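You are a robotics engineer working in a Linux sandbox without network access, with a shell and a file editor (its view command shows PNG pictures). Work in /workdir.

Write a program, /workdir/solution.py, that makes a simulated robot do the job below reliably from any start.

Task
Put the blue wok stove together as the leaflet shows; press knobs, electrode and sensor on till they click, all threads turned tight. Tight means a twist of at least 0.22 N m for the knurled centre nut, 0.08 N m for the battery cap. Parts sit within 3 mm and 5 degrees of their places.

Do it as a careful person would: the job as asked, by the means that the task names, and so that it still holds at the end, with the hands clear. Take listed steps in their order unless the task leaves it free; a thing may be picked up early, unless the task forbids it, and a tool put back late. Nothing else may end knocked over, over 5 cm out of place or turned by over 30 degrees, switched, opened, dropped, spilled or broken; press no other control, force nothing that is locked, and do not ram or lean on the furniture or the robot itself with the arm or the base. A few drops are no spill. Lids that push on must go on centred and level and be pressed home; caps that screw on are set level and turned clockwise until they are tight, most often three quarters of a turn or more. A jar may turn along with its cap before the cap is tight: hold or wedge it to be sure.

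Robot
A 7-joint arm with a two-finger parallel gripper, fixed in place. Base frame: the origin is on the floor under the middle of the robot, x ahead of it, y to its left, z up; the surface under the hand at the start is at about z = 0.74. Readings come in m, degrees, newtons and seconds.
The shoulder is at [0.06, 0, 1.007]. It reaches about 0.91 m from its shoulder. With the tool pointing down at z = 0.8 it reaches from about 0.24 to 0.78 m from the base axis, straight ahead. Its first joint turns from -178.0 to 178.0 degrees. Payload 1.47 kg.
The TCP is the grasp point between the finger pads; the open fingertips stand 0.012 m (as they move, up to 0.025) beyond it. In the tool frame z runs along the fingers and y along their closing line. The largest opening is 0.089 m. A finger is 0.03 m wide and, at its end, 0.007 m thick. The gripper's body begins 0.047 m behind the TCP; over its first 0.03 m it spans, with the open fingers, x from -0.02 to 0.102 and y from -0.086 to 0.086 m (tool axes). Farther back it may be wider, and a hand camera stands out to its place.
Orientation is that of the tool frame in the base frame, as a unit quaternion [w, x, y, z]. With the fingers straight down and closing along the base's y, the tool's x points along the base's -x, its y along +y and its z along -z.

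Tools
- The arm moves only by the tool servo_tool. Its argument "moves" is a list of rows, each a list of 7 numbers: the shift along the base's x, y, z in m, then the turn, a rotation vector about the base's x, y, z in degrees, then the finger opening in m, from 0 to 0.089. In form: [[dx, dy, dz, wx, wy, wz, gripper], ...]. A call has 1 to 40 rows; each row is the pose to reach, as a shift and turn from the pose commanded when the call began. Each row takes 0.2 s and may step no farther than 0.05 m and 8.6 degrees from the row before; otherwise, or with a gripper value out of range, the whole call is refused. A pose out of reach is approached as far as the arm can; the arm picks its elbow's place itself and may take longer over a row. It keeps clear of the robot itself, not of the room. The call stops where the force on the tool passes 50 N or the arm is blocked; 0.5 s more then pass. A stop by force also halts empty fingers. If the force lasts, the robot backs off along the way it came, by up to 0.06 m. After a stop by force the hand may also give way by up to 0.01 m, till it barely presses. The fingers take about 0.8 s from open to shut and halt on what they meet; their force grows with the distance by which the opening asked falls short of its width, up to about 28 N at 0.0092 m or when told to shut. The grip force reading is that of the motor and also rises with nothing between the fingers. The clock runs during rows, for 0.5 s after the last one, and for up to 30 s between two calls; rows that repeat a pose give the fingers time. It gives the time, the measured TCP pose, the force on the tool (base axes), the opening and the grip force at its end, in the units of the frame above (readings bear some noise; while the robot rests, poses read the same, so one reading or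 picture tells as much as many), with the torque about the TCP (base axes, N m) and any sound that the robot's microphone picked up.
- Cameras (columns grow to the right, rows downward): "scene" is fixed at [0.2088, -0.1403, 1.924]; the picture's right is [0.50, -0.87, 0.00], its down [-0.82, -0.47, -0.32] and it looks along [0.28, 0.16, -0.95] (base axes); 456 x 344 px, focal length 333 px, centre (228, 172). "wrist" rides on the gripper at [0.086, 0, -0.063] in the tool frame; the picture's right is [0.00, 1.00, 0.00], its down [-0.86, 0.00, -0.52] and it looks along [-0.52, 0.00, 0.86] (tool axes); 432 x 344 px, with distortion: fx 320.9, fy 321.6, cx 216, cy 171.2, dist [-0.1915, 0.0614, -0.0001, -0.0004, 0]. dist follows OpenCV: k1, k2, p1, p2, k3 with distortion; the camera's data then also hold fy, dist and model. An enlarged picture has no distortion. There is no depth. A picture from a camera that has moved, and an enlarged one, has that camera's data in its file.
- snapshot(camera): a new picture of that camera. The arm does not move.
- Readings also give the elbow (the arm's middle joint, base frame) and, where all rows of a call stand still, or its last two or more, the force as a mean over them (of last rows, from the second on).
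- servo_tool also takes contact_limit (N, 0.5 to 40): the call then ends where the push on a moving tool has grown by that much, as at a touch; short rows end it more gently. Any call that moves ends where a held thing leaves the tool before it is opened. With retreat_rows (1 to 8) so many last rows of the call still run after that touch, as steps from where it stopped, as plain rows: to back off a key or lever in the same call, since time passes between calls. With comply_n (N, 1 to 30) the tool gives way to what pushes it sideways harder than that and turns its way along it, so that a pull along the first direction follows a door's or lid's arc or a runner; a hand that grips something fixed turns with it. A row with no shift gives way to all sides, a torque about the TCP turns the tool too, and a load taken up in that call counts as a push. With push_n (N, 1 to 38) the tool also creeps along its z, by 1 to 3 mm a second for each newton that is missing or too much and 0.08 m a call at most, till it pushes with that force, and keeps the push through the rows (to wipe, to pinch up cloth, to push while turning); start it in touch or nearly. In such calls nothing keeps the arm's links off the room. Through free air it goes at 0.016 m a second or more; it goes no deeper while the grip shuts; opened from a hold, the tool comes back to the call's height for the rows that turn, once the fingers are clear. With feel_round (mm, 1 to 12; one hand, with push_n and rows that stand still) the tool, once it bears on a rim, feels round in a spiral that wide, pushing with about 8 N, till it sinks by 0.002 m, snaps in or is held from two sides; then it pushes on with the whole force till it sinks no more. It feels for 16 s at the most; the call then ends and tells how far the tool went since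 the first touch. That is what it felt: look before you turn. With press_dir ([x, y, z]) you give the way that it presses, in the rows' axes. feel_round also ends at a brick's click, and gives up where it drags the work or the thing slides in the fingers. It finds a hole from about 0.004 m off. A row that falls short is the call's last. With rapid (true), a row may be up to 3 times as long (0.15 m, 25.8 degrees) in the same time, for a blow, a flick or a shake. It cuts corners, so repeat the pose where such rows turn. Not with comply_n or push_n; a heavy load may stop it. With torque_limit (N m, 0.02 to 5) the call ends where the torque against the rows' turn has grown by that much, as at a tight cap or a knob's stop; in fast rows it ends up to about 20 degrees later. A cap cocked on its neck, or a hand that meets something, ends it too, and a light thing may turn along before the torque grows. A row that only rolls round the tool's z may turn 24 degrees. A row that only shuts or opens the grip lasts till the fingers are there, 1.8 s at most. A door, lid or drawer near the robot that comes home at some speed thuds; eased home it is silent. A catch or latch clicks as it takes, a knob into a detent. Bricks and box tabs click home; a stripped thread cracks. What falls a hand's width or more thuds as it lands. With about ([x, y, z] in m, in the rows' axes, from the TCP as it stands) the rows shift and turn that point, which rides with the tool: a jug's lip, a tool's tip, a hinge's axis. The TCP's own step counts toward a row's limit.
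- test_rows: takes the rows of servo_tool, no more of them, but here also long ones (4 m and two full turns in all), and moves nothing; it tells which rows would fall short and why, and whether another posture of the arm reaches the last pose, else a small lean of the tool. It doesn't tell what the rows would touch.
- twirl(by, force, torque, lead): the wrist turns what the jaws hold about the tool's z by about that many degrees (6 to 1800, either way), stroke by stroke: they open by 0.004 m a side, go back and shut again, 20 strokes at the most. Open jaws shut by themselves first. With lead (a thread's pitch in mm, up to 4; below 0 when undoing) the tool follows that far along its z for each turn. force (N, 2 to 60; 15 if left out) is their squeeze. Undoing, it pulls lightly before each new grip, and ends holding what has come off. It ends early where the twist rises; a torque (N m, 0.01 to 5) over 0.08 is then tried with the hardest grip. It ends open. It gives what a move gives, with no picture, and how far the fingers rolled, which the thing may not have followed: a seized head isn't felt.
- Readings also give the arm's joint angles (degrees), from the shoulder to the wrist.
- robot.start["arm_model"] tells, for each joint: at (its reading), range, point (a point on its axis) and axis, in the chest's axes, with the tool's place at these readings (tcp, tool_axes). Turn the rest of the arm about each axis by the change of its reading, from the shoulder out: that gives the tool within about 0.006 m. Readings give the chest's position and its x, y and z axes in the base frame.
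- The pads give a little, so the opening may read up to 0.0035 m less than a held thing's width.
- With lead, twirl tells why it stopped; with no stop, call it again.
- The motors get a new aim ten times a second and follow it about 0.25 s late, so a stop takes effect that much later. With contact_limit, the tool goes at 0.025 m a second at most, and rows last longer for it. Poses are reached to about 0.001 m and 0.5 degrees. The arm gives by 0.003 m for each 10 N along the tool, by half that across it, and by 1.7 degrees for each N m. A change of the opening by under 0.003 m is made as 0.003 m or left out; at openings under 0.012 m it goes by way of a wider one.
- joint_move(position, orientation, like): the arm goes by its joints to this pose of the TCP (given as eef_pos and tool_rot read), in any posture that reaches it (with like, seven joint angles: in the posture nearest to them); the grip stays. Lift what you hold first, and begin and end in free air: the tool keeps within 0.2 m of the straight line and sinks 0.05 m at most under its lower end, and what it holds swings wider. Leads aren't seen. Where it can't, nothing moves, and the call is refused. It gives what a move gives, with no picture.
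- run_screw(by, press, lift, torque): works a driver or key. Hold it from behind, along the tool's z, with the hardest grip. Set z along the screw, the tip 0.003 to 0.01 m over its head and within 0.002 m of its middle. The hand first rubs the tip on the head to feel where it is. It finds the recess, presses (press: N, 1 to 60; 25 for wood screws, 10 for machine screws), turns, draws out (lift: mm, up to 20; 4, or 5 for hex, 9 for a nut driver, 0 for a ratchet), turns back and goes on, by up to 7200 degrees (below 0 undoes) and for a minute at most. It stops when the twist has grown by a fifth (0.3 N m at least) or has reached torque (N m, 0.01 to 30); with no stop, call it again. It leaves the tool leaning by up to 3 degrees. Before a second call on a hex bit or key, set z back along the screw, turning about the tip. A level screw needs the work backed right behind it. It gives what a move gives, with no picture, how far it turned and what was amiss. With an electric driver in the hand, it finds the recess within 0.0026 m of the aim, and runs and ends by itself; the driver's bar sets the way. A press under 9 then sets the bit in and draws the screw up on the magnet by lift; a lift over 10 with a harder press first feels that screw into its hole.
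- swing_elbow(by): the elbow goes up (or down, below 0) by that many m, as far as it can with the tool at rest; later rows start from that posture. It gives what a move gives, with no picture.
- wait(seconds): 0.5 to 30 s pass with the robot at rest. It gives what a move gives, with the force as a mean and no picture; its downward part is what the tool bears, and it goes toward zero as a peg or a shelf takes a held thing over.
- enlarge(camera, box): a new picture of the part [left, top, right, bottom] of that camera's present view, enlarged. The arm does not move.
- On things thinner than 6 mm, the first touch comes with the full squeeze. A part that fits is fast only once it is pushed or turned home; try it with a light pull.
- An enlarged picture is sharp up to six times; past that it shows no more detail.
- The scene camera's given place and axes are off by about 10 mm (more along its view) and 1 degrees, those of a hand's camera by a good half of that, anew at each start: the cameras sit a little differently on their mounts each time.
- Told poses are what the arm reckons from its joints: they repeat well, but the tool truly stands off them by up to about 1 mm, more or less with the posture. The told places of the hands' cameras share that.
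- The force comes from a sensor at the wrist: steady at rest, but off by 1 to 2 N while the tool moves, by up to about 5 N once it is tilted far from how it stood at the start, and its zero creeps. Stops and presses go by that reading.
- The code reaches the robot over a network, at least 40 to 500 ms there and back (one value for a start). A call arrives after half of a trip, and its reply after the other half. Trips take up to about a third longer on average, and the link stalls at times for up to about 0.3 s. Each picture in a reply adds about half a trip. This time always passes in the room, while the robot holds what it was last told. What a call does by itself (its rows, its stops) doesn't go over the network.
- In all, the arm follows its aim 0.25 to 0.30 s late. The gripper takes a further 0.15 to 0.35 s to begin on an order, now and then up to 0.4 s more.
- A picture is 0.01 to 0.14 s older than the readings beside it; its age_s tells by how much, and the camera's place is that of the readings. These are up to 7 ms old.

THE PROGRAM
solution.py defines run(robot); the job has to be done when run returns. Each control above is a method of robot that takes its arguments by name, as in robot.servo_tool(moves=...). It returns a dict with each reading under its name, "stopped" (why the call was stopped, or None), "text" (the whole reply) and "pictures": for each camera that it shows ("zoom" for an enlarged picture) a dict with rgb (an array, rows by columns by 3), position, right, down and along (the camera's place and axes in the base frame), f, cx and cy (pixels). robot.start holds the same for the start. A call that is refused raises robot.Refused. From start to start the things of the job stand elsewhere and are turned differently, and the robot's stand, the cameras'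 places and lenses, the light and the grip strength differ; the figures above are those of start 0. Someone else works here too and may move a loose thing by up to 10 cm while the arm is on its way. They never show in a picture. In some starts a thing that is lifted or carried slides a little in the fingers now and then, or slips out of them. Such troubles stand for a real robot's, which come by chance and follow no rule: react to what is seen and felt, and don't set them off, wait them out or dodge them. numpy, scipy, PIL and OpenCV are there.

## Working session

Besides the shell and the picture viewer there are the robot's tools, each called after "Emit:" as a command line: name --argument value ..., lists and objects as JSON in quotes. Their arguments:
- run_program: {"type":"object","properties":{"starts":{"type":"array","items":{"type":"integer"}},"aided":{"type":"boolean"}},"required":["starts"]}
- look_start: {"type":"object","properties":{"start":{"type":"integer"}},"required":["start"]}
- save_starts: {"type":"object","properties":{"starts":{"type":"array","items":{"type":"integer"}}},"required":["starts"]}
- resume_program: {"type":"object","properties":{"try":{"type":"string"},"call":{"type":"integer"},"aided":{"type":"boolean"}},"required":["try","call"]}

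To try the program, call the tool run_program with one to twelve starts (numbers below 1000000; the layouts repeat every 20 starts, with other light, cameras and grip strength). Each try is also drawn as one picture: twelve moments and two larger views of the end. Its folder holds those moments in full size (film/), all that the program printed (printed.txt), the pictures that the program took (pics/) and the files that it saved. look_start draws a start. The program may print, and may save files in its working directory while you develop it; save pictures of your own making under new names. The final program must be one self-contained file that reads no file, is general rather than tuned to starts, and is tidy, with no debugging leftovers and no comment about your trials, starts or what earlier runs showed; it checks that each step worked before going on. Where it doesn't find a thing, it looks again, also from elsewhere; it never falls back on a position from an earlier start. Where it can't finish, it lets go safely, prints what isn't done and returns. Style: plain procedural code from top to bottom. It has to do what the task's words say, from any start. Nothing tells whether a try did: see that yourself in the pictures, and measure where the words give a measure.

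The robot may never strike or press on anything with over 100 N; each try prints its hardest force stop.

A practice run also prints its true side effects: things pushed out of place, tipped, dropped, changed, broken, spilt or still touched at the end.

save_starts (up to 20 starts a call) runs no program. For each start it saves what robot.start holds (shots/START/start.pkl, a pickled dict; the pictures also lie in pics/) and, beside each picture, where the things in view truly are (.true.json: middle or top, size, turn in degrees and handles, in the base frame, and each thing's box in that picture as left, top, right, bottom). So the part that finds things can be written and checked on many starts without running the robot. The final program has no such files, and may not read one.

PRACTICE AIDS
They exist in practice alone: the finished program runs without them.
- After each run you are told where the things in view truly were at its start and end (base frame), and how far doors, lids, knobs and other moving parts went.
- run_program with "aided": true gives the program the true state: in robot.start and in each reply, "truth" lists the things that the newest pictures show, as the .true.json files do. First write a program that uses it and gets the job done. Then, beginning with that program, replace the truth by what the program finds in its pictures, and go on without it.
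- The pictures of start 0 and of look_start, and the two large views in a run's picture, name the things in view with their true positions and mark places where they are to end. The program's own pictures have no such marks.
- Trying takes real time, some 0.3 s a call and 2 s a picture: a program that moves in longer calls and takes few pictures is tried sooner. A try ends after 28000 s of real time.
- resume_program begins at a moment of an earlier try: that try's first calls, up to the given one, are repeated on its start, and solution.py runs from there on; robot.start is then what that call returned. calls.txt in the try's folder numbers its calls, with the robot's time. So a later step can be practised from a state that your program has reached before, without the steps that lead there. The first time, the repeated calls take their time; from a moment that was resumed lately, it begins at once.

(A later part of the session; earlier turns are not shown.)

```bash
cd /workdir && cat src/p1_shapes.py
```

```text
# ---------------------------------------------------------------------------------------------
# Shapes: every thing is made of turned and extruded solids
# ---------------------------------------------------------------------------------------------

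WOOD, BLUE, BRASS, BRIGHT, GREY, BLACK, RED, ORANGE, GREEN, PINE, LIT_GREEN = range(11)
MIRROR = -1
CELLS_PER_MM = 4
FLAT = np.array([[1.0, 0, 0], [0, 0, -1], [0, 1, 0]])


def section_map(outline):
    """A bitmap of what lies well inside an outline, and the place of its first cell."""
    corner = outline.min(0) - 1
    cells = (outline - corner) * CELLS_PER_MM
    bitmap = np.zeros(np.ceil(cells.max(0)[::-1]).astype(int) + 5, np.uint8)
    cv2.fillPoly(bitmap, [np.round(cells).astype(np.int32)], 1)
    return cv2.erode(bitmap, np.ones((5, 5), np.uint8)) > 0, corner


def sides_of(outline):
    """Start, end and outward normal of each side of an anticlockwise outline, and whether the
    side begins at a sharp corner."""
    ends = np.roll(outline, -1, 0)
    along = (ends - outline) / length(ends - outline)[:, None]
    sharp = (along * np.roll(along, 1, 0)).sum(1) < np.cos(np.radians(28))
    return zip(outline, ends, along[:, ::-1] * [1, -1], sharp)


def points_between(a, b, spacing):
    count = max(1, round(float(length(b - a)) / spacing))
    return a + (b - a) * ((np.arange(count) + 0.5) / count)[:, None]


def circle(radius, height, count):
    """Points on a level circle round the z axis, and the outward direction at each."""
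    out = np.array([towards(angle) for angle in (np.arange(count) + 0.5) * 360 / count])
    return out * radius + [0, 0, height], out


def turned(section, x=0.0, y=0.0):
    """A solid of revolution. Its section lists radius, height and the paint of the next side."""
    outline = np.array([corner[:2] for corner in section], float)
    edges, skin, walls = [], [], []
    for (a, b, normal, sharp), (_, _, paint) in zip(sides_of(outline), section):
        if max(a[0], b[0]) == 0:
            continue
        if sharp and a[0] > 1:
            points, out = circle(a[0], a[1], max(12, round(8 * a[0] ** 0.5)))
            edges += [[*p, -o[1], o[0], 0] for p, o in zip(points, out)]
        if normal[0] > 0.05:
            walls += [[*p, *normal] for p in points_between(a, b, 2.5)]
        for radius, height in points_between(a, b, 6):
            points, out = circle(radius, height, max(8, round(radius * 0.8)))
            skin += [[*p, *(o[:2] * normal[0]), normal[1], paint] for p, o in zip(points, out)]
    return solid(pose((x, y, 0)), outline, None, edges, skin, walls)


def extruded(outline, thickness, paint, frame=np.eye(4), crisp=True):
    """A plate whose outline lies in the x-z plane of a frame; soft edges are not modelled."""
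    outline = np.array(outline, float)
    half = thickness / 2
    edges, skin = [], []
    for a, b, normal, sharp in sides_of(outline):
        across = points_between(np.array([-half]), np.array([half]), 5)[:, 0]
        edges += [[u, y, v, -normal[1], 0, normal[0]]
                  for u, v in points_between(a, b, 3) for y in (-half, half)]
        edges += [[a[0], y, a[1], 0, 1, 0] for y in across if sharp]
        skin += [[u, y, v, normal[0], 0, normal[1], paint]
                 for u, v in points_between(a, b, 6) for y in across]
    spacing = 5 if np.ptp(outline, axis=0).max() < 120 else 10
    for u, v in grid(*[np.arange(low + spacing / 2, high, spacing)
                       for low, high in zip(outline.min(0), outline.max(0))]):
        if cv2.pointPolygonTest(outline.astype(np.float32), (u, v), True) > 1.5:
            skin += [[u, side * half, v, 0, side, 0, paint] for side in (-1, 1)]
    return solid(frame, outline, half, edges if crisp else [], skin, [])


def solid(frame, outline, half, edges, skin, walls):
    bitmap, corner = section_map(outline)
    edges, skin = np.reshape(edges, (-1, 6)), np.reshape(skin, (-1, 7))
    for rows in (edges, skin):
        rows[:, :3], rows[:, 3:6] = apply(frame, rows[:, :3]), rows[:, 3:6] @ frame[:3, :3].T
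    middle = (skin[:, :3].min(0) + skin[:, :3].max(0)) / 2
    return SimpleNamespace(frame=frame, bitmap=bitmap, corner=corner, half=half, edges=edges,
                           skin=skin, walls=np.reshape(walls, (-1, 4)), middle=middle,
                           radius=length(skin[:, :3] - middle).max() + 4)


def slab(x, y, z, paint, frame=np.eye(4), crisp=True, rounding=0.0):
    """A level block that spans the given ranges, with its upright corners rounded."""
    outline = [(cx + rounding * towards(angle)[0], cy + rounding * towards(angle)[1])
               for quarter, (cx, cy) in enumerate([
                   (x[1] - rounding, -y[0] - rounding), (x[0] + rounding, -y[0] - rounding),
                   (x[0] + rounding, -y[1] + rounding), (x[1] - rounding, -y[1] + rounding)])
               for angle in 90 * quarter + np.linspace(0, 90, 5 if rounding else 1)]
    return extruded(outline, z[1] - z[0], paint, frame @ pose((0, 0, np.mean(z)), axes=FLAT), crisp)


def shape(*solids):
    """A thing made of solids, without the edges and skin that lie inside one of them."""
    edges = np.vstack([s.edges for s in solids])
    skin = np.vstack([s.skin for s in solids])
    covered = np.zeros(len(skin), bool)
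    for s in solids:
        covered |= inside(s, skin[:, :3] + skin[:, 3:6])
    skin = skin[~covered]
    hull = np.vstack([skin[:, :3], edges[:, :3]])
    return SimpleNamespace(solids=solids, edges=edges, skin=skin, hull=hull,
                           middle=(hull.min(0) + hull.max(0)) / 2, height=hull[:, 2].max(),
                           radius=length(hull[:, :2]).max())


def inside(body, points):
    """Which of the points, given in the frame of its thing, lie inside a solid."""
    x, y, z = np.moveaxis(apply(inverse(body.frame), points), -1, 0)
    u = np.hypot(x, y) if body.half is None else x
    rows, columns = body.bitmap.shape
    hit = body.bitmap[
        np.clip(np.round((z - body.corner[1]) * CELLS_PER_MM), 0, rows - 1).astype(int),
        np.clip(np.round((u - body.corner[0]) * CELLS_PER_MM), 0, columns - 1).astype(int)]
    return hit if body.half is None else hit & (np.abs(y) < body.half - 0.4)


def on_its_side(form, wall_paint):
    """A round thing as it looks when toppled: its rims are faint, and shiny walls catch light."""
    edges, skin = form.edges[length(form.edges[:, :2]) > 5][::2], form.skin.copy()
    skin[skin[:, 6] == MIRROR, 6] = wall_paint
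    return SimpleNamespace(**{**vars(form), "edges": edges, "skin": skin})


def probe_shape(paint):
    return shape(turned([(0, 0, MIRROR), (3, 0, MIRROR), (3, 11, paint), (6.5, 11, paint),
                         (6.5, 42, paint), (4, 46, MIRROR), (1.5, 46, MIRROR), (1.5, 56, MIRROR),
                         (0, 56, MIRROR)]))


def ring_shape(inner, outer, height, chamfer):
    return shape(turned([(inner, 0, BRASS), (outer, 0, MIRROR), (outer, height - chamfer, BRASS),
                         (outer - chamfer, height, BRASS), (inner, height, MIRROR)]))


SOCKETS = {"electrode": (0, 78), "sensor": (0, -78)}
VALVES = [(-155, 85), (-155, 29), (-155, -27)]
TUBE = (-155, -86)
SLOTS = [pose(114 * towards(angle), angle) for angle in (45, -45, 135, -135)]


def stove_shape():
    """The stove's origin is on the table under its stud; x points to its back."""
    solids = [
        slab((-187, 120), (-120, 120), (0, 40), BLUE, crisp=False, rounding=22),
        turned([(0, 39, BLACK), (92.7, 39, BLACK), (92.7, 45.5, BLACK), (0, 45.5, BLACK)]),
        turned([(0, 44, MIRROR), (8, 44, MIRROR), (8, 90, MIRROR), (6, 93, MIRROR),
                (6, 101, MIRROR), (5, 103.4, BRASS), (0, 103.4, BRASS)]),
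        turned([(8.75, 39, BLACK), (10.85, 39, BLACK), (10.85, 72, BLACK), (8.75, 72, BLACK)],
               *TUBE)]
    for (x, y), paint in zip(SOCKETS.values(), (BRIGHT, ORANGE)):
        solids.append(turned([(4.1, 44, paint), (9, 44, paint), (9, 63.5, paint),
                              (4.1, 63.5, MIRROR)], x, y))
    for x, y in VALVES:
        solids.append(turned([(0, 39, MIRROR), (9, 39, MIRROR), (9, 46, BRASS), (3, 46, MIRROR),
                              (3, 58, MIRROR), (2, 60, BRASS), (0, 60, BRASS)], x, y))
    for slot in SLOTS:
        block = slab((-14.7, 14.7), (-7.7, 7.7), (39, 66), BLUE, slot)
        mouth = slab((-12.1, 12.1), (-5.05, 5.05), (65, 66), BLUE, slot).edges
        block.edges = np.vstack([block.edges, mouth[mouth[:, 2] > 65.9]])
        block.skin[block.skin[:, 5] > 0.5, 6] = MIRROR
        solids.append(block)
    return shape(*solids)


def leaflet_shape():
    """A folded card; its origin is the middle of its front foot and x points to its back."""
    outline = [(-212, 0), (212, 0), (212, 315), (-212, 315)]
    front = extruded(outline, 1, BRIGHT, step([0, 0, 0, 0, 30, 0]) @ pose(yaw=90))
    front.skin[front.skin[:, 2] > 70, 6] = MIRROR
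    back = extruded(outline, 1, MIRROR, step([315, 0, 0, 0, -30, 0]) @ pose(yaw=90), crisp=False)
    return shape(front, back)


RACK_PLACES = [pose((0, y, 12)) for y in (-54, -18, 18, 54)]
HOLDER_PLACES = [pose((x, 0, 8)) for x in (-50, 0, 50)]

SHAPES = {
    "stove": stove_shape(),
    "pan": shape(turned([(8.75, 0, BRIGHT), (65.8, 0, MIRROR), (65.8, 17.6, BRIGHT),
                         (62.3, 18, MIRROR), (62.3, 3.2, BRIGHT), (8.75, 3.2, MIRROR)])),
    "collar": shape(turned([(10.25, 0, BRIGHT), (15, 0, MIRROR), (15, 17.1, BRIGHT),
                            (14.2, 18, BRIGHT), (10.25, 18, MIRROR)])),
    "burner": shape(turned([(8.5, 0, GREY), (60.75, 0, GREY), (60.75, 11, GREY), (45.5, 11, GREY),
                            (45.5, 15, GREY), (17.75, 15, GREY), (17.75, 27.7, GREY),
                            (8.5, 28, MIRROR)])),
    "nut": shape(turned([(0, 0, BRASS), (16.8, 0, MIRROR), (16.8, 13, BRASS), (16.25, 14, BRASS),
                         (11, 14, MIRROR), (11, 19.5, BRASS), (9.5, 21, BRASS), (0, 21, BRASS)])),
    "small ring": ring_shape(19, 28, 20, 0.8),
    "large ring": ring_shape(47, 61, 26, 0.8),
    "burner cap": shape(turned([(0, 0, BLACK), (21, 0, BLACK), (21, 13, BLACK), (12, 15, BLACK),
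                                (0, 16, BLACK)])),
    "electrode": probe_shape(BRIGHT),
    "sensor": probe_shape(ORANGE),
    "shield": shape(turned([(93.5, 0, BLUE), (97.6, 0, BLUE), (97.6, 59.7, BLUE),
                            (93.5, 60, BLUE)])),
    "support": shape(extruded([(-10, 0), (10, 0), (10, 77.5), (27, 95.5), (27, 101), (24, 102.7),
                               (10, 100), (-10, 98), (-57.5, 88.5), (-60.5, 86), (-60.5, 82.7),
                               (-57.5, 80.7), (-10, 78.5)], 6, BLACK)),
    "battery": shape(turned([(0, 0, BRIGHT), (7, 0, GREEN), (7, 34, MIRROR), (7, 49, BRIGHT),
                             (0, 50, BRIGHT)])),
    "battery cap": shape(turned([(0, 0, BLACK), (14.8, 0, BLACK), (14.8, 31, BLACK),
                                 (11, 34, BLACK), (0, 34, BLACK)])),
    "knob": shape(turned([(0, 0, RED), (16.7, 0, RED), (16.7, 18.5, RED), (16, 19.7, RED),
                          (8, 21.5, RED), (0, 22, RED)])),
    "leaflet": leaflet_shape(),
    "holder": shape(slab((-71, 71), (-21.5, 21.5), (0, 19), PINE, rounding=5)),
    "rack": shape(slab((-71, 27), (-67, 67), (0, 12), PINE),
                  *[slab((-14.7, 14.7), (-7.7, 7.7), (-1, 22), PINE, place, crisp=False)
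                    for place in RACK_PLACES]),
}


# The round parts that can come to rest on their sides, and the paint that their walls then show.
TOPPLING = {"electrode": MIRROR, "sensor": MIRROR, "battery": MIRROR, "battery cap": BLACK,
            "collar": BRIGHT, "nut": BRASS, "knob": RED}
SHAPES.update({f"lying {kind}": on_its_side(SHAPES[kind], paint)
               for kind, paint in TOPPLING.items()})

# A support that has fallen flat is held by its leg, and so counts as a kind of its own.
FALLEN = "fallen support"
SHAPES[FALLEN] = SHAPES["lying support"] = SHAPES["support"]
```

```bash
cd /workdir && cat src/p2_vision.py
```

```text
# ---------------------------------------------------------------------------------------------
# The hand, as a few boxes in the tool frame
# ---------------------------------------------------------------------------------------------

CAMERA_MOUNT = pose((86.17, 0, -63.18),
                    axes=np.array([[0, -0.85582, -0.51728], [1, 0, 0], [0, -0.51728, 0.85582]]))


def fingertips(opening):
    """How far the fingertips stand beyond the TCP."""
    return float(np.sqrt(55 ** 2 - (opening / 2 - 8.95) ** 2) - 30.04)


def finger_boxes(opening):
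    """The low and high corners of the boxes that hold the two fingers."""
    tip, gap = fingertips(opening), opening / 2
    one = np.array([[[-16, gap, tip - 41], [16, gap + 7, tip]],
                    [[-9, gap, tip - 41], [9, gap + 14, tip - 6]],
                    [[-15, gap, tip - 71], [15, gap + 16, tip - 41]],
                    [[-8, gap, tip - 85], [8, gap + 45, tip - 50]]])
    other = one.copy()
    other[:, :, 1] = -one[:, ::-1, 1]
    return np.vstack([one, other])


BODY_BOXES = np.array([[[-24, -56, -100], [24, 56, -47]],
                       [[-40, -56, -260], [40, 56, -100]],
                       [[-56, -19, -126], [0, 19, -82]],
                       [[0, -22, -130], [106, 22, -60]]], float)


# ---------------------------------------------------------------------------------------------
# Pictures: what is seen of a thing, how well that agrees with a picture, and the best pose
# ---------------------------------------------------------------------------------------------

# Each paint's range of brightness, warmth and yellowness, measured from the table's wood.
PAINT_RANGES = np.array([
    [[-0.70, 0.40], [-0.15, 0.11], [-0.06, 0.05]],
    [[-1.50, 0.90], [-2.00, -0.40], [-0.10, 0.90]],
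    [[-0.35, 0.90], [-0.22, 0.35], [0.07, 0.35]],
    [[0.08, 2.00], [-0.36, -0.12], [-0.05, 0.09]],
    [[-0.75, 0.50], [-0.36, -0.16], [-0.05, 0.06]],
    [[-3.00, 0.08], [-0.36, -0.11], [-0.06, 0.09]],
    [[-1.60, 0.60], [-0.10, 0.60], [-0.90, -0.12]],
    [[-1.60, 0.50], [0.13, 1.00], [-0.16, 0.16]],
    [[-1.60, -0.20], [-0.40, 0.15], [0.16, 0.90]],
    [[-0.80, 0.70], [-0.18, 0.22], [0.05, 0.26]],
    [[-0.70, 0.50], [-0.45, -0.12], [0.27, 0.90]]], np.float32)
PAINT_SOFTNESS = np.array([0.25, 0.06, 0.04], np.float32)


def tints(rgb):
    """Brightness, warmth and yellowness of colours."""
    red, green, blue = np.moveaxis(np.log(np.asarray(rgb, np.float32) + 8), -1, 0)
    return np.stack([(red + green + blue) / 3, (red - blue) / 2, green - (red + blue) / 2], -1)


def wood_tint(pictures):
    """The usual tint of the table top in some pictures of it."""
    values = np.vstack([tints(cv2.blur(picture["rgb"], (5, 5))[::4, ::4]).reshape(-1, 3)
                        for picture in pictures])
    brown = (values[:, 1] > 0.14) & (values[:, 1] < 0.45) & (np.abs(values[:, 2]) < 0.08)
    return np.median(values[brown & (values[:, 0] > 4.2)], 0)


def paint_odds(rgb, wood):
    """For every pixel and paint, from 0 to 255: how well the one suits the other."""
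    values = tints(rgb) - wood
    odds = np.empty((len(PAINT_RANGES), *rgb.shape[:2]), np.uint8)
    for paint, (low, high) in enumerate(np.swapaxes(PAINT_RANGES, 1, 2)):
        depth = np.clip(np.minimum(values - low, high - values) / PAINT_SOFTNESS + 0.5, 0, 1)
        odds[paint] = 255 * depth[..., 0] * depth[..., 1] * depth[..., 2]
    glare = rgb[..., :2].min(-1) > 235
    odds[BRASS, glare] = np.maximum(odds[BRASS, glare], 180)
    odds[GREEN] = np.maximum(odds[GREEN], odds[LIT_GREEN])
    return odds


def told_camera(picture):
    u, _, v = np.linalg.svd(np.array([picture["right"], picture["down"], picture["along"]]).T)
    return pose(np.array(picture["position"]) * 1000, axes=u @ v)


def new_shot(picture, calibration, wood):
    """A picture made ready for measuring."""
    told = told_camera(picture)
    rgb = picture["rgb"].astype(np.float32)
    soft = cv2.GaussianBlur(rgb, (0, 0), 0.9)
    dx, dy = (cv2.Sobel(soft, cv2.CV_32F, *order) / 8 for order in ((1, 0), (0, 1)))
    xx, yy, xy = (cv2.GaussianBlur((a * b).sum(2), (0, 0), 1.0)
                  for a, b in ((dx, dx), (dy, dy), (dx, dy)))
    noise = float(np.sqrt(np.percentile(xx + yy, 30)))
    grain = np.dstack([xx - yy, 2 * xy]) / (xx + yy + (2.5 + 2 * noise) ** 2)[..., None]
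    return SimpleNamespace(told=told, camera=told @ calibration, f=picture["f"], soft=soft,
                           centre=np.array([picture["cx"], picture["cy"]]) - 0.5, grain=grain,
                           size=np.array(rgb.shape[1::-1]), noise=noise,
                           paints=paint_odds(soft, wood), hand=told @ inverse(CAMERA_MOUNT),
                           opening=picture.get("opening"))


def project(shot, points):
    seen = apply(inverse(shot.camera), points)
    return seen[..., :2] / np.maximum(seen[..., 2:], 1) * shot.f + shot.centre


def in_picture(shot, pixels, margin=3):
    return ((pixels > margin) & (pixels < shot.size - 1 - margin)).all(-1)


def sample(image, pixels):
    """The values of an image at an array (rows, columns, 2) of places."""
    places = np.clip(pixels, -10, 2000).astype(np.float32)
    return np.concatenate([cv2.remap(image, places[i:i + 30000], None, cv2.INTER_LINEAR,
                                     borderMode=cv2.BORDER_REPLICATE)
                           for i in range(0, len(places), 30000)])


def behind_fingers(shot, points):
    to_tool = inverse(shot.hand)
    eye, ends = apply(to_tool, shot.camera[:3, 3]), apply(to_tool, points)
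    boxes = finger_boxes(shot.opening) + [[-1.5, -1, -1.5], [1.5, 1, 1.5]]
    rays = np.where(np.abs(ends - eye) < 1e-6, 1e-6, ends - eye)
    cuts = (boxes - eye) / rays[:, None, None]
    enter, leave = cuts.min(2).max(-1), cuts.max(2).min(-1)
    return ((enter < leave) & (enter < 1) & (leave > 0)).any(1)


def visible(shot, points, things):
    """Which of the points the picture shows, with the fingers and the things in the way."""
    shown = in_picture(shot, project(shot, points)) & ~behind_fingers(shot, points)
    for form, frame in things:
        to_thing = inverse(frame)
        starts = apply(to_thing, points)
        rays = apply(to_thing, shot.camera[:3, 3]) - starts
        ranges = length(rays)
        rays /= ranges[:, None]
        for body in form.solids:
            nearest = ((body.middle - starts) * rays).sum(1)
            miss = length(starts + rays * np.clip(nearest, 0, ranges)[:, None] - body.middle)
            near = np.flatnonzero(shown & (miss < body.radius))
            if len(near):
                along = np.maximum(nearest[near] - body.radius, 1.2)[:, None] + np.arange(
                    0, 2 * body.radius, 1.5 if body.radius < 110 else 4)
                hit = inside(body, starts[near, None] + rays[near, None] * along[..., None])
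                shown[near] = ~(hit & (along < ranges[near, None])).any(1)
    return shown


def outlines(form, eye):
    """Points and tangents where the turned walls of a thing curve away from an eye."""
    found = [np.zeros((0, 6))]
    for body in form.solids:
        radius, height, out, up = body.walls.T
        offset = eye - body.frame[:3, 3]
        cosine = (radius - up / out * (offset[2] - height)) / max(length(offset[:2]), 1e-6)
        for side in (-1, 1):
            angle = np.arctan2(offset[1], offset[0]) + side * np.arccos(np.clip(cosine, -1, 1))
            c, s = np.cos(angle), np.sin(angle)
            points = np.c_[radius * c, radius * s, height] + body.frame[:3, 3]
            found.append(np.c_[points, -up * c, -up * s, out][np.abs(cosine) < 0.9])
    return np.vstack(found)


def seen_edges(shot, form, frame, others):
    """The edge points of a thing that a picture shows, and their normals in the picture."""
    edges = np.vstack([form.edges, outlines(form, apply(inverse(frame), shot.camera[:3, 3]))])
    points = apply(frame, edges[:, :3])
    tangents = project(shot, points + 0.1 * edges[:, 3:] @ frame[:3, :3].T) - project(shot, points)
    shown = visible(shot, points, [(form, frame), *others]) & (length(tangents) > 1e-3)
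    tangents = tangents[shown] / length(tangents[shown])[:, None]
    return points[shown], tangents[:, ::-1] * [1, -1]


def seen_skin(shot, form, frame, others, most=150):
    """Some painted points of a thing that a picture shows, and their paints."""
    points, normals = apply(frame, form.skin[:, :3]), form.skin[:, 3:6] @ frame[:3, :3].T
    rays = shot.camera[:3, 3] - points
    facing = np.flatnonzero((form.skin[:, 6] != MIRROR) & in_picture(shot, project(shot, points))
                            & ((rays * normals).sum(1) > 0.25 * length(rays)))
    facing = facing[some(len(facing), most)]
    facing = facing[visible(shot, points[facing], [(form, frame), *others])]
    return points[facing], form.skin[facing, 6].astype(int)


def some(count, most):
    """At most so many indices, spread evenly but not regularly over a range."""
    return np.sort(np.argsort(np.arange(count) * 0.6180339887 % 1)[:most])


def edge_peaks(shot, pixels, normals, reach):
    """Offsets and strengths of the picture's edges along the normals through some pixels."""
    offsets = np.arange(-reach - 1, reach + 1.01, 0.5)
    lines = pixels[:, None] + normals[:, None] * offsets[:, None]
    aside = (normals[:, ::-1] * [1.2, -1.2])[:, None]
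    profile = sum(sample(shot.soft, lines + k * aside) for k in (-1, 0, 1)) / 3
    slope = length(profile[:, 2:] - profile[:, :-2])
    before, here, after = slope[:, :-2], slope[:, 1:-1], slope[:, 2:]
    bend = np.minimum(before - 2 * here + after, -1e-6)
    strength = here ** 2 / (here ** 2 + (3 + 3 * shot.noise) ** 2)
    return (offsets[2:-2] + np.clip(0.25 * (before - after) / bend, -0.5, 0.5),
            np.where((here >= before) & (here > after), strength ** 2, 0))


def pixel_rates(shot, points, normals, frame):
    """How fast points cross their edges in a picture as they move by each step of a frame."""
    seen = apply(inverse(shot.camera), points)
    push = np.c_[normals, -(normals * seen[:, :2]).sum(1) / seen[:, 2]] * shot.f / seen[:, 2:]
    push = push @ shot.camera[:3, :3].T @ frame[:3, :3]
    return np.c_[push, np.radians(np.cross(apply(inverse(frame), points), push))]


def fit(form, frame, shots, freedom, others=(), pivot=None, reaches=(5, 3, 2), camera_freedom=0):
    """Move a thing until its edges lie on those of the pictures.

    `freedom` tells how far it may be expected to shift along and turn about the axes of `pivot`.
    With `camera_freedom` the camera is moved on its mount as well.
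    """
    pivot = frame if pivot is None else pivot
    scale = np.r_[freedom, np.zeros(6) + camera_freedom]
    total = np.zeros(12)
    for reach in reaches:
        rates, offsets, strengths = [], [], []
        for shot in shots:
            points, normals = seen_edges(shot, form, frame, others)
            if len(points):
                where, strength = edge_peaks(shot, project(shot, points), normals, reach)
                rates.append(np.c_[pixel_rates(shot, points, normals, pivot),
                                   -pixel_rates(shot, points, normals, shot.camera)] * scale)
                offsets.append(where)
                strengths.append(strength)
        if not rates:
            break
        rates, offsets, strengths = np.vstack(rates), np.vstack(offsets), np.vstack(strengths)
        change = np.zeros(12)
        for blur in np.repeat(np.geomspace(reach * 0.6, max(0.7, reach * 0.3), 4), 3):
            weights = strengths * np.exp(-0.5 * ((offsets - (rates @ change)[:, None]) / blur) ** 2)
            targets = (weights * offsets).sum(1) / (weights.sum(1) + 1e-9)
            trust = weights.sum(1) / (weights.sum(1) + 0.25) / 4
            change = np.linalg.solve((rates.T * trust) @ rates + np.eye(12),
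                                     rates.T @ (trust * targets) - total)
        total += change
        moved = pivot @ step((change * scale)[:6])
        frame, pivot = moved @ inverse(pivot) @ frame, moved
        for shot in shots if np.any(camera_freedom) else ():
            shot.camera = shot.camera @ step((change * scale)[6:])
    return frame


def agreement(form, frame, shots, others=(), shifts=np.zeros((1, 3))):
    """How well the pictures show a thing's edges and paint, from 0 to 1, for each shift of it."""
    edge_sum, paint_sum = np.zeros((2, len(shifts)))
    edge_count = paint_count = 0
    for shot in shots:
        points, normals = seen_edges(shot, form, frame, others)
        if len(points):
            chosen = some(len(points), 160)
            pixels = project(shot, points[chosen] + shifts[:, None])
            nx, ny = normals[chosen].T
            along = (sample(shot.grain, pixels) * np.c_[nx * nx - ny * ny, 2 * nx * ny]).sum(-1)
            edge_sum += (along * in_picture(shot, pixels)).mean(1) * len(points)
            edge_count += len(points)
        points, paints = seen_skin(shot, form, frame, others)
        if len(points):
            u, v = np.moveaxis(np.clip(np.round(project(shot, points + shifts[:, None])),
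                                       0, shot.size - 1).astype(int), -1, 0)
            paint_sum += shot.paints[paints, v, u].sum(1) / 255
            paint_count += len(points)
    edges = np.maximum(edge_sum / (edge_count + 4), 0)
    return edges * (0.25 + 0.75 * (paint_sum + 1) / (paint_count + 2))


def best_pose(form, frames, shots, others, shifts):
    """Of some poses, each tried with all the shifts, the one that agrees best."""
    scores = np.array([agreement(form, frame, shots, others, shifts) for frame in frames])
    which, shift = np.unravel_index(scores.argmax(), scores.shape)
    return pose(shifts[shift]) @ frames[which]


def showing(shots, form, frame):
    """Those of the pictures that have some of a thing in them."""
    points = apply(frame, form.hull[some(len(form.hull), 40)])
    return [shot for shot in shots if in_picture(shot, project(shot, points)).any()]


def settle(form, frame, shots, others, half, spacing, yaws=(0,)):
    """The best pose of a resting thing within `half` of a guess, and its agreement."""
    shots = showing(shots, form, frame)
    place = apply(frame, form.middle)
    turned_frames = [pose(place, yaw) @ pose(-place) @ frame for yaw in yaws]
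    shifts = grid(spread(half, spacing), spread(half, spacing), [0])
    frame = best_pose(form, turned_frames, shots, others, shifts)
    frame = fit(form, frame, shots, (4, 4, 0, 0, 0, 3 * (len(yaws) > 1)), others,
                pose(apply(frame, form.middle)))
    return frame, float(agreement(form, frame, shots, others)[0])


# ---------------------------------------------------------------------------------------------
# Searching the table
# ---------------------------------------------------------------------------------------------

MAP_CORNER = np.array([-600.0, -1000.0])
MAP_SPAN = np.array([1700.0, 2000.0])


def clear_of_fingers(shot):
    mask = np.ones(shot.size[::-1], np.uint8)
    for box in finger_boxes(shot.opening):
        pixels = project(shot, apply(shot.hand, grid(*box.T)))
        cv2.fillConvexPoly(mask, cv2.convexHull(np.clip(pixels, -9999, 9999).astype(np.int32)), 0)
    return mask


def paint_map(shots, paint, height, cell):
    """A map of where some picture shows a paint, if that paint lies at the given height."""
    size = tuple(int(n) for n in MAP_SPAN / cell)
    found = np.zeros(size[::-1], np.uint8)
    for shot in shots:
        corners = shot.camera[:2, 3] + grid((0, 50), (0, 50))
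        pixels = project(shot, np.c_[corners, np.full(4, height)])
        cells = (corners - MAP_CORNER) / cell
        warp = cv2.getPerspectiveTransform(np.float32(pixels), np.float32(cells))
        seen = cv2.warpPerspective(shot.paints[paint] * clear_of_fingers(shot), warp, size)
        found = np.maximum(found, seen)
    return found.astype(np.float32) / 255


def stamp(cells, size):
    """A kernel that sums a map over some offsets from its middle."""
    kernel = np.zeros((2 * size + 1, 2 * size + 1), np.float32)
    u, v = np.round(cells[:, :2]).astype(int).T + size
    np.add.at(kernel, (v, u), 1)
    return kernel


def best_matches(terms, cell, yaws, count, centre, within):
    """Level poses near a centre at which the sum of some maps' means over some points peaks."""
    size = int(max(length(points[:, :2]).max() for _, points in terms) / cell) + 2
    best, best_yaws = np.full((2, *terms[0][0].shape), -np.inf, np.float32)
    for yaw in yaws:
        to_cells = turn([0, 0, -yaw])[:2, :2] / cell
        score = sum(cv2.filter2D(found, -1, stamp(points[:, :2] @ to_cells, size)) / len(points)
                    for found, points in terms)
        best_yaws[score > best] = yaw
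        best = np.maximum(best, score)
    best = cv2.GaussianBlur(best, (0, 0), 1)
    places = np.dstack(np.indices(best.shape)[::-1]) * cell + MAP_CORNER
    best[length(places - centre[:2]) > within] = 0
    poses = []
    while len(poses) < count and best.max() > 0.3:
        v, u = np.unravel_index(best.argmax(), best.shape)
        poses.append(pose((*places[v, u], 0), float(best_yaws[v, u])))
        cv2.circle(best, (int(u), int(v)), min(size - 3, 16), 0, -1)
    return poses


def likely_poses(form, rest, yaws, shots, count, centre, within):
    """Poses near a centre at which the paints suggest a thing that rests like `rest`."""
    cell = 2.0 if len(yaws) == 1 or form.radius < 65 else 4.0
    rest = pose((*-apply(rest, form.middle)[:2], 0)) @ rest
    tops = form.skin[(form.skin[:, 3:6] @ rest[2, :3] > 0.5) & (form.skin[:, 6] != MIRROR)]
    points = apply(rest, tops[:, :3])
    layers = np.c_[tops[:, 6], np.round(points[:, 2] / 12)]
    terms, own_paint = [], 0
    for layer in np.unique(layers, axis=0):
        among = (layers == layer).all(1)
        found = paint_map(shots, int(layer[0]), points[among, 2].mean(), cell) * among.mean()
        terms.append((found, points[among]))
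        own_paint = own_paint + found

    hull = apply(rest, form.hull)
    size = int((length(hull[:, :2]).max() + 14) / cell)
    gaps = cv2.distanceTransform(np.uint8(stamp(hull / cell, size) == 0), cv2.DIST_L2, 5) * cell
    border = (np.argwhere((gaps > 7) & (gaps < 12))[:, ::-1] - size) * cell
    terms.append((0.4 * (paint_map(shots, WOOD, TABLE, cell) - own_paint), border))
    return [place @ rest for place in best_matches(terms, cell, yaws, count, centre, within)]


def likely_leaflet_poses(shots, yaws, centre, within):
    """The leaflet's foot is a stretch where the wood ends at something pale."""
    wood = paint_map(shots, WOOD, TABLE, 4)
    pale = np.maximum(paint_map(shots, BRIGHT, TABLE, 4), paint_map(shots, GREY, TABLE, 4))
    terms = [(0.5 * wood, grid((-4, -8, -12, -16), spread(208, 4))),
             (0.5 * (pale - wood), grid((4, 8, 12, 16), spread(208, 4))),
             (0.3 * (wood - pale), grid((4, 8, 12), (-232, -224, 224, 232)))]
    return [raised(place, TABLE) for place in best_matches(terms, 4, yaws, 4, centre, within)]



def paint_in_space(views, paints, points):
    """How well the views that show some points agree that they bear one of the paints."""
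    votes, voters = np.zeros((2, len(points)))
    for view in views:
        vote, shown = np.zeros(len(points)), np.zeros(len(points), bool)
        for shot in view:
            pixels = project(shot, points)
            within = np.flatnonzero(in_picture(shot, pixels, 0))
            u, v = np.round(pixels[within]).astype(int).T
            clear = clear_of_fingers(shot)[v, u] > 0
            vote[within[clear]] = shot.paints[paints].max(0)[v, u][clear] / 255
            shown[within[clear]] = True
        votes, voters = votes + vote, voters + shown
    return (votes / np.maximum(voters, 3)) ** 3


def likely_free_poses(form, views, centre, cloud):
    """Poses of any kind near a centre that put a thing on its paints, apart from a cloud."""
    cell, chance = 3.0, np.random.default_rng(0)
    ranges = *(centre[:2, None] + spread(165, cell)), TABLE + np.arange(-6, 170, cell)
    places, sizes = grid(*ranges), np.array([len(values) for values in ranges])
    paints = np.setdiff1d(form.skin[:, 6], MIRROR).astype(int)
    space = paint_in_space(views, paints, places) * (places[:, 2] > TABLE)
    painted = np.flatnonzero(space > 0.1)
    space[painted[cKDTree(cloud).query(places[painted])[0] < 4]] = 0
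    space = space.reshape(sizes)
    space = gaussian_filter(space, 0.8) - 0.7 * gaussian_filter(space, 5)
    space[[0, -1]] = space[:, [0, -1]] = space[:, :, [0, -1]] = -0.5
    skin = form.skin[some(len(form.skin), 50), :3] - form.middle

    def scores(turns, middles):
        points = np.swapaxes(turns.as_matrix() @ skin.T, 1, 2) + middles[:, None]
        cells = np.clip(np.round((points - places[0]) / cell).astype(int), 0, sizes - 1)
        return space[tuple(np.moveaxis(cells, -1, 0))].mean(1) * (turns.apply([0, 0, 1])[:, 2] > -0.5)

    weights = np.maximum(space.ravel(), 1e-3) ** 4
    turns = Rotation.from_quat(chance.normal(size=(40000, 4)))
    middles = (chance.choice(places, len(turns), p=weights / weights.sum())
               - turns.apply(chance.choice(skin, len(turns))))
    for count, jolt in zip(np.geomspace(4000, 300, 70).astype(int), np.geomspace(6, 0.7, 70)):
        merits = scores(turns, middles)
        best = np.argsort(-merits)[:count]
        turns, middles = turns[best], middles[best]
        jolts = chance.normal(0, jolt, (2, count, 3))
        tried = Rotation.from_rotvec(2 * jolts[0], degrees=True) * turns, middles + 0.6 * jolts[1]
        better = scores(*tried) > merits[best]
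        turns[better], middles[better] = tried[0][better], tried[1][better]

    frames, marks = [], [[0, 0, 0], form.middle, [0, 0, form.height]]
    for index in np.argsort(-scores(turns, middles)):
        frame = pose(middles[index], axes=turns[index].as_matrix()) @ pose(-form.middle)
        if all(length(apply(frame - other, marks)).max() > 6 for other in frames):
            frames.append(frame)
    return frames[:12]
```

```bash
cd /workdir && cat src/p3_motion.py
```

```text
# ---------------------------------------------------------------------------------------------
# Moving the arm and taking pictures
# ---------------------------------------------------------------------------------------------

SHOULDER = np.array([60.0, 0.0, 1007.0])
DOWN = np.diag([-1.0, 1.0, -1.0])
WIDE_OPEN = 88.0

# What the program knows: the robot's last readings, its camera, and where the things are.
state = SimpleNamespace()


def note(reply):
    """Keep the readings of a reply."""
    w, x, y, z = reply["tool_rot"]
    state.told_place = np.array(reply["eef_pos"]) * 1000
    state.hand = pose(state.told_place - state.offset,
                      axes=Rotation.from_quat([x, y, z, w]).as_matrix())
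    state.opening = reply["width"] * 1000
    state.clicked |= "snap" in reply["text"] or "click" in reply["text"]
    state.slipped |= "left the tool" in reply["text"]
    state.force = np.array(reply["ft_force"])  #DBG
    state.reply = reply  #DBG
    log_call(reply)  #DBG
    if len(reply['text'].split('\n')) and any(k in reply['text'] for k in ('sound', 'heard', 'click', 'thud', 'crack')): trace('   HEARD', [l for l in reply['text'].split('\n') if any(k in l for k in ('sound', 'heard', 'click', 'thud', 'crack'))])  #DBG
    if reply.get('stopped') and 'as was asked' not in reply['stopped'] and 'torque asked' not in reply['stopped']: trace('   stopped:', reply['stopped'], state.force)  #DBG
    return reply


def bearing(place):
    """The direction in which the shoulder sees a place."""
    return heading(place[:2] - SHOULDER[:2])


def hand_yaw(hand):
    return heading(hand[:3, 1]) - 90


def hand_axes(yaw, lean):
    """The fingers point down, then lean backwards about their closing line, and turn by yaw."""
    return turn([0, 0, yaw]) @ turn([0, lean, 0]) @ DOWN


def wrist_roll(hand):
    """The hand's yaw from the arm's plane; the last joint cannot take it through zero."""
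    return (hand_yaw(hand) - bearing(apply(hand, [0, 0, -247]))) % 360


def spare_reach(hand):
    """How much farther the arm could stretch with the hand held like this."""
    along = hand[:3, 2]
    flange = apply(hand, [0, 0, -247]) - SHOULDER
    out = towards(heading(flange))
    out = out - along * (out @ along)
    return 648.8 - float(length(flange - 76 * out / length(out)))


def reachable(hand):
    nearest = length(apply(hand, [[0, 0, 0], [0, 0, -247], [100, 0, -90]])[:, :2]).min()
    return spare_reach(hand) > 6 and 10 < wrist_roll(hand) < 350 and nearest > 215


def within_reach(hand):
    """A pose drawn in towards the robot as far as the arm's length demands."""
    return pose(-towards(bearing(hand[:3, 3])) * 1.2 * max(0, 4 - spare_reach(hand))) @ hand


def follow(path, **options):
    """Lead the tool through some poses, a row or more to each, until something stops it."""
    while True:
        path = [hand for a, b in zip([state.hand] + path, path) for hand in line(a, b, 49, 8.4)]
        rows = []
        while len(rows) < min(len(path), 40):
            aim = path[len(rows)]
            change = turn_between(state.hand, aim)
            if length(change) > 165:
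                break
            rows.append([*((aim - state.hand)[:3, 3] / 1000), *change, state.asked / 1000])
        reply = note(state.robot.servo_tool(moves=np.array(rows).tolist(), **options))
        reached, path = path[len(rows) - 1], path[len(rows):]
        if reply["stopped"] or not path or not arrived(reached, 4):
            return reply


def arrived(target, within):
    return (length((state.hand - target)[:3, 3]) < within
            and length(turn_between(state.hand, target)) < within / 3)


def line(start, end, stride, swivel=7.0):
    """Poses at most a stride and a swivel apart on the straight way from one pose to another."""
    shift, change = (end - start)[:3, 3], turn_between(start, end)
    count = int(max(1, np.ceil(length(shift) / stride), np.ceil(length(change) / swivel)))
    return [pose(start[:3, 3] + shift * t, axes=turn(change * t) @ start[:3, :3])
            for t in np.arange(1, count + 1) / count]


def move(target, stride=30.0, **options):
    return follow(line(state.hand, target, stride), **options)


def move_exactly(target):
    """Go straight to a pose, and make up for what the arm then still lacks."""
    for _ in range(3):
        reply = follow(line(state.hand, target, 20) + [target])
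        if reply["stopped"] or arrived(target, 0.45):
            break
    return arrived(target, 2)


def set_opening(opening):
    state.asked = float(np.clip(opening, 0, WIDE_OPEN))
    return follow([state.hand])


def holding():
    return state.asked == 0 and state.opening > 2 and not state.slipped


def grip_unchanged():
    """Whether the fingers stand as when they shut; a part that tips in them pries them apart."""
    return holding() and abs(state.opening - state.shut_on) < 2.5


def swing(target):
    """Go by the joints to a pose high in the air, with the elbow over the arm's plane."""
    x, y, z, w = Rotation.from_matrix(target[:3, :3]).as_quat()
    like = [bearing(apply(target, [0, 0, -247])), 10, 0, 90, 0, 70, 180 - wrist_roll(target)]
    try:
        note(state.robot.joint_move(position=((target[:3, 3] + state.offset) / 1000).tolist(),
                                    orientation=[float(w), float(x), float(y), float(z)],
                                    like=[float(angle) for angle in like]))
    except state.robot.Refused:
        return False
    return arrived(target, 6)


def arc(start, end):
    """Poses on a way round the robot that keeps within reach and within the wrist's range."""
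    polar = []
    for hand in (start, end):
        place, yaw = hand[:3, 3], hand_yaw(hand)
        roll = wrist_roll(hand) + wrap(yaw - bearing(place) - wrist_roll(hand))
        lean = turn_between(pose(axes=DOWN), pose(yaw=-yaw) @ hand)
        radius = length(place[:2] - SHOULDER[:2])
        polar.append(np.array([bearing(place), radius, place[2], roll, *lean]))
    fine = []
    for t in np.linspace(0, 1, 240):
        angle, radius, height, roll, *lean = polar[0] + (polar[1] - polar[0]) * t
        place = SHOULDER * [1, 1, 0] + radius * towards(angle) + [0, 0, height]
        fine.append(within_reach(pose(place, angle + roll, turn(lean) @ DOWN)))
    effort = np.cumsum([0] + [max(length((b - a)[:3, 3]) / 42, length(turn_between(a, b)) / 7.2)
                              for a, b in zip(fine, fine[1:])])
    if effort[-1] <= 2:
        return line(fine[0], fine[-1], 40)
    marks = np.r_[0.4, np.arange(1.1, effort[-1] - 1, 0.95), effort[-1] - 0.9, effort[-1] - 0.3]
    return [fine[np.searchsorted(effort, mark)] for mark in marks] + line(fine[-2], fine[-1], 40)


def clearance(hand, opening, cloud):
    """The least distance, up to 25, between the hand and the table or a cloud of points."""
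    boxes = np.vstack([finger_boxes(opening), BODY_BOXES])
    local = (cloud - hand[:3, 3]) @ hand[:3, :3]
    x, y, z = local.T
    by_fingers, by_body = (np.abs(x) < 41) & (z < 50), (np.abs(x) < 135) & (z < -22)
    local = local[(np.abs(y) < 115) & (by_fingers | by_body)]
    outside = np.maximum(boxes[:, 0] - local[:, None], local[:, None] - boxes[:, 1])
    gaps = np.sqrt(np.einsum("ijk,ijk->ij", *[np.maximum(outside, 0)] * 2))
    lowest = (boxes * hand[2, :3]).min(1).sum(1).min() + hand[2, 3]
    return float(min(gaps.min(initial=25), 8 * (lowest - TABLE)))


def cloud_without(name=None):
    """Points on all the known things but one."""
    return np.vstack([np.zeros((0, 3))] + [apply(thing.frame, thing.form.hull)
                                           for key, thing in state.things.items() if key != name])


def travel(target, carried=None):
    """Go up, across and down to a pose, high enough for the hand and what it carries."""
    cloud = cloud_without(carried)
    load = np.zeros((1, 3))
    if carried:
        load = apply(state.in_hand, state.things[carried].form.hull)
        load = load[some(len(load), 150)]
    for height in max(state.hand[2, 3], target[2, 3]) + np.arange(0, 300, 15):
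        start, end = (raised(hand, height - hand[2, 3]) for hand in (state.hand, target))
        way = arc(start, end)
        if all(passes(hand, load, cloud) for hand in way[1:-1]):
            break
    trace('   travel at', round(height - TABLE), len(way))  #DBG
    up = line(state.hand, start, 20 if carried else 35) if height > state.hand[2, 3] + 1 else []
    down = line(end, target, 30) if height > target[2, 3] + 1 else []
    up, way, down = ([within_reach(hand) for hand in leg] for leg in (up, way, down))
    for leg in (up, way, down + [target]) if carried else [up + way + down + [target]]:
        if leg and (follow(leg)["stopped"] or (carried and not grip_unchanged())):
            trace('   INTERRUPTED', vec(inverse(target) @ state.hand), state.opening)  #DBG
            return False
    if not arrived(target, 2): trace('   NOT ARRIVED', vec(inverse(target) @ state.hand), state.reply['joint angles'])  #DBG
    return arrived(target, 4)


def rise_clear():
    """Take the hand up, well over everything on the table."""
    height = TABLE + 330 - state.hand[2, 3]
    if height > 0:
        follow([within_reach(hand) for hand in line(state.hand, raised(state.hand, height), 30)])


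def passes(hand, load, cloud):
    """Whether the hand and its load keep well over everything near them."""
    points = apply(hand, load)
    low, high = points.min(0) - 45, points.max(0) + 45
    under = ((cloud[:, :2] > low[:2]) & (cloud[:, :2] < high[:2])).all(1)
    return (cloud[under, 2].max(initial=TABLE) < points[:, 2].min() - 30
            and clearance(hand, max(state.opening, state.asked), cloud) > 20)


def take_picture(box):
    """An enlarged picture from the wrist; its camera's place also tells the hand's pose finely."""
    picture = state.robot.enlarge(camera="wrist", box=[float(edge) for edge in box])
    state.truth = picture.get('truth')  #DBG
    picture = picture["pictures"]["zoom"]
    state.hand = told_camera(picture) @ inverse(CAMERA_MOUNT)
    state.offset = state.told_place - state.hand[:3, 3]
    picture["opening"] = state.opening
    record(picture)  #DBG
    return picture


def ready(picture):
    return new_shot(picture, state.calibration, state.wood)


def quarter_pictures():
    width, height = state.picture_size
    return [take_picture([x * width, y * height, (x + 0.53) * width, (y + 0.53) * height])
            for x in (0.001, 0.469) for y in (0.001, 0.469)]


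def look(points=None, margin=0.0):
    """A picture of the whole view, or enlarged to hold some points with a margin round them."""
    half = state.picture_size / 2 - 1
    centre = state.picture_size / 2
    if points is not None:
        seen = apply(inverse(state.hand @ CAMERA_MOUNT @ state.calibration), points)
        depth = np.maximum(seen[:, 2:], 30)
        rays = seen[:, :2] / depth
        pixels = centre + state.focal * rays / (1 + 0.17 * (rays ** 2).sum(1, keepdims=True))
        pad = margin * state.focal / depth.min() + 4
        low, high = np.maximum(pixels.min(0) - pad, 0), np.minimum(pixels.max(0) + pad, 2 * centre)
        half = half * np.clip(((high - low) / 2 / half).max(), 0.17, 1)
        centre = np.clip((low + high) / 2, half + 0.5, 2 * centre - half - 0.5)
    return ready(take_picture([*(centre - half), *(centre + half)]))


def look_at(name, margin=10.0):
    thing = state.things[name]
    return look(apply(thing.frame, thing.form.hull), margin)


def viewpoint(place, distance, yaw, lean):
    """The hand's pose from which its camera looks at a place from a distance."""
    camera = pose(axes=hand_axes(yaw, lean)) @ CAMERA_MOUNT
    return pose(place - camera[:3, 2] * distance - camera[:3, 3], axes=hand_axes(yaw, lean))
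```

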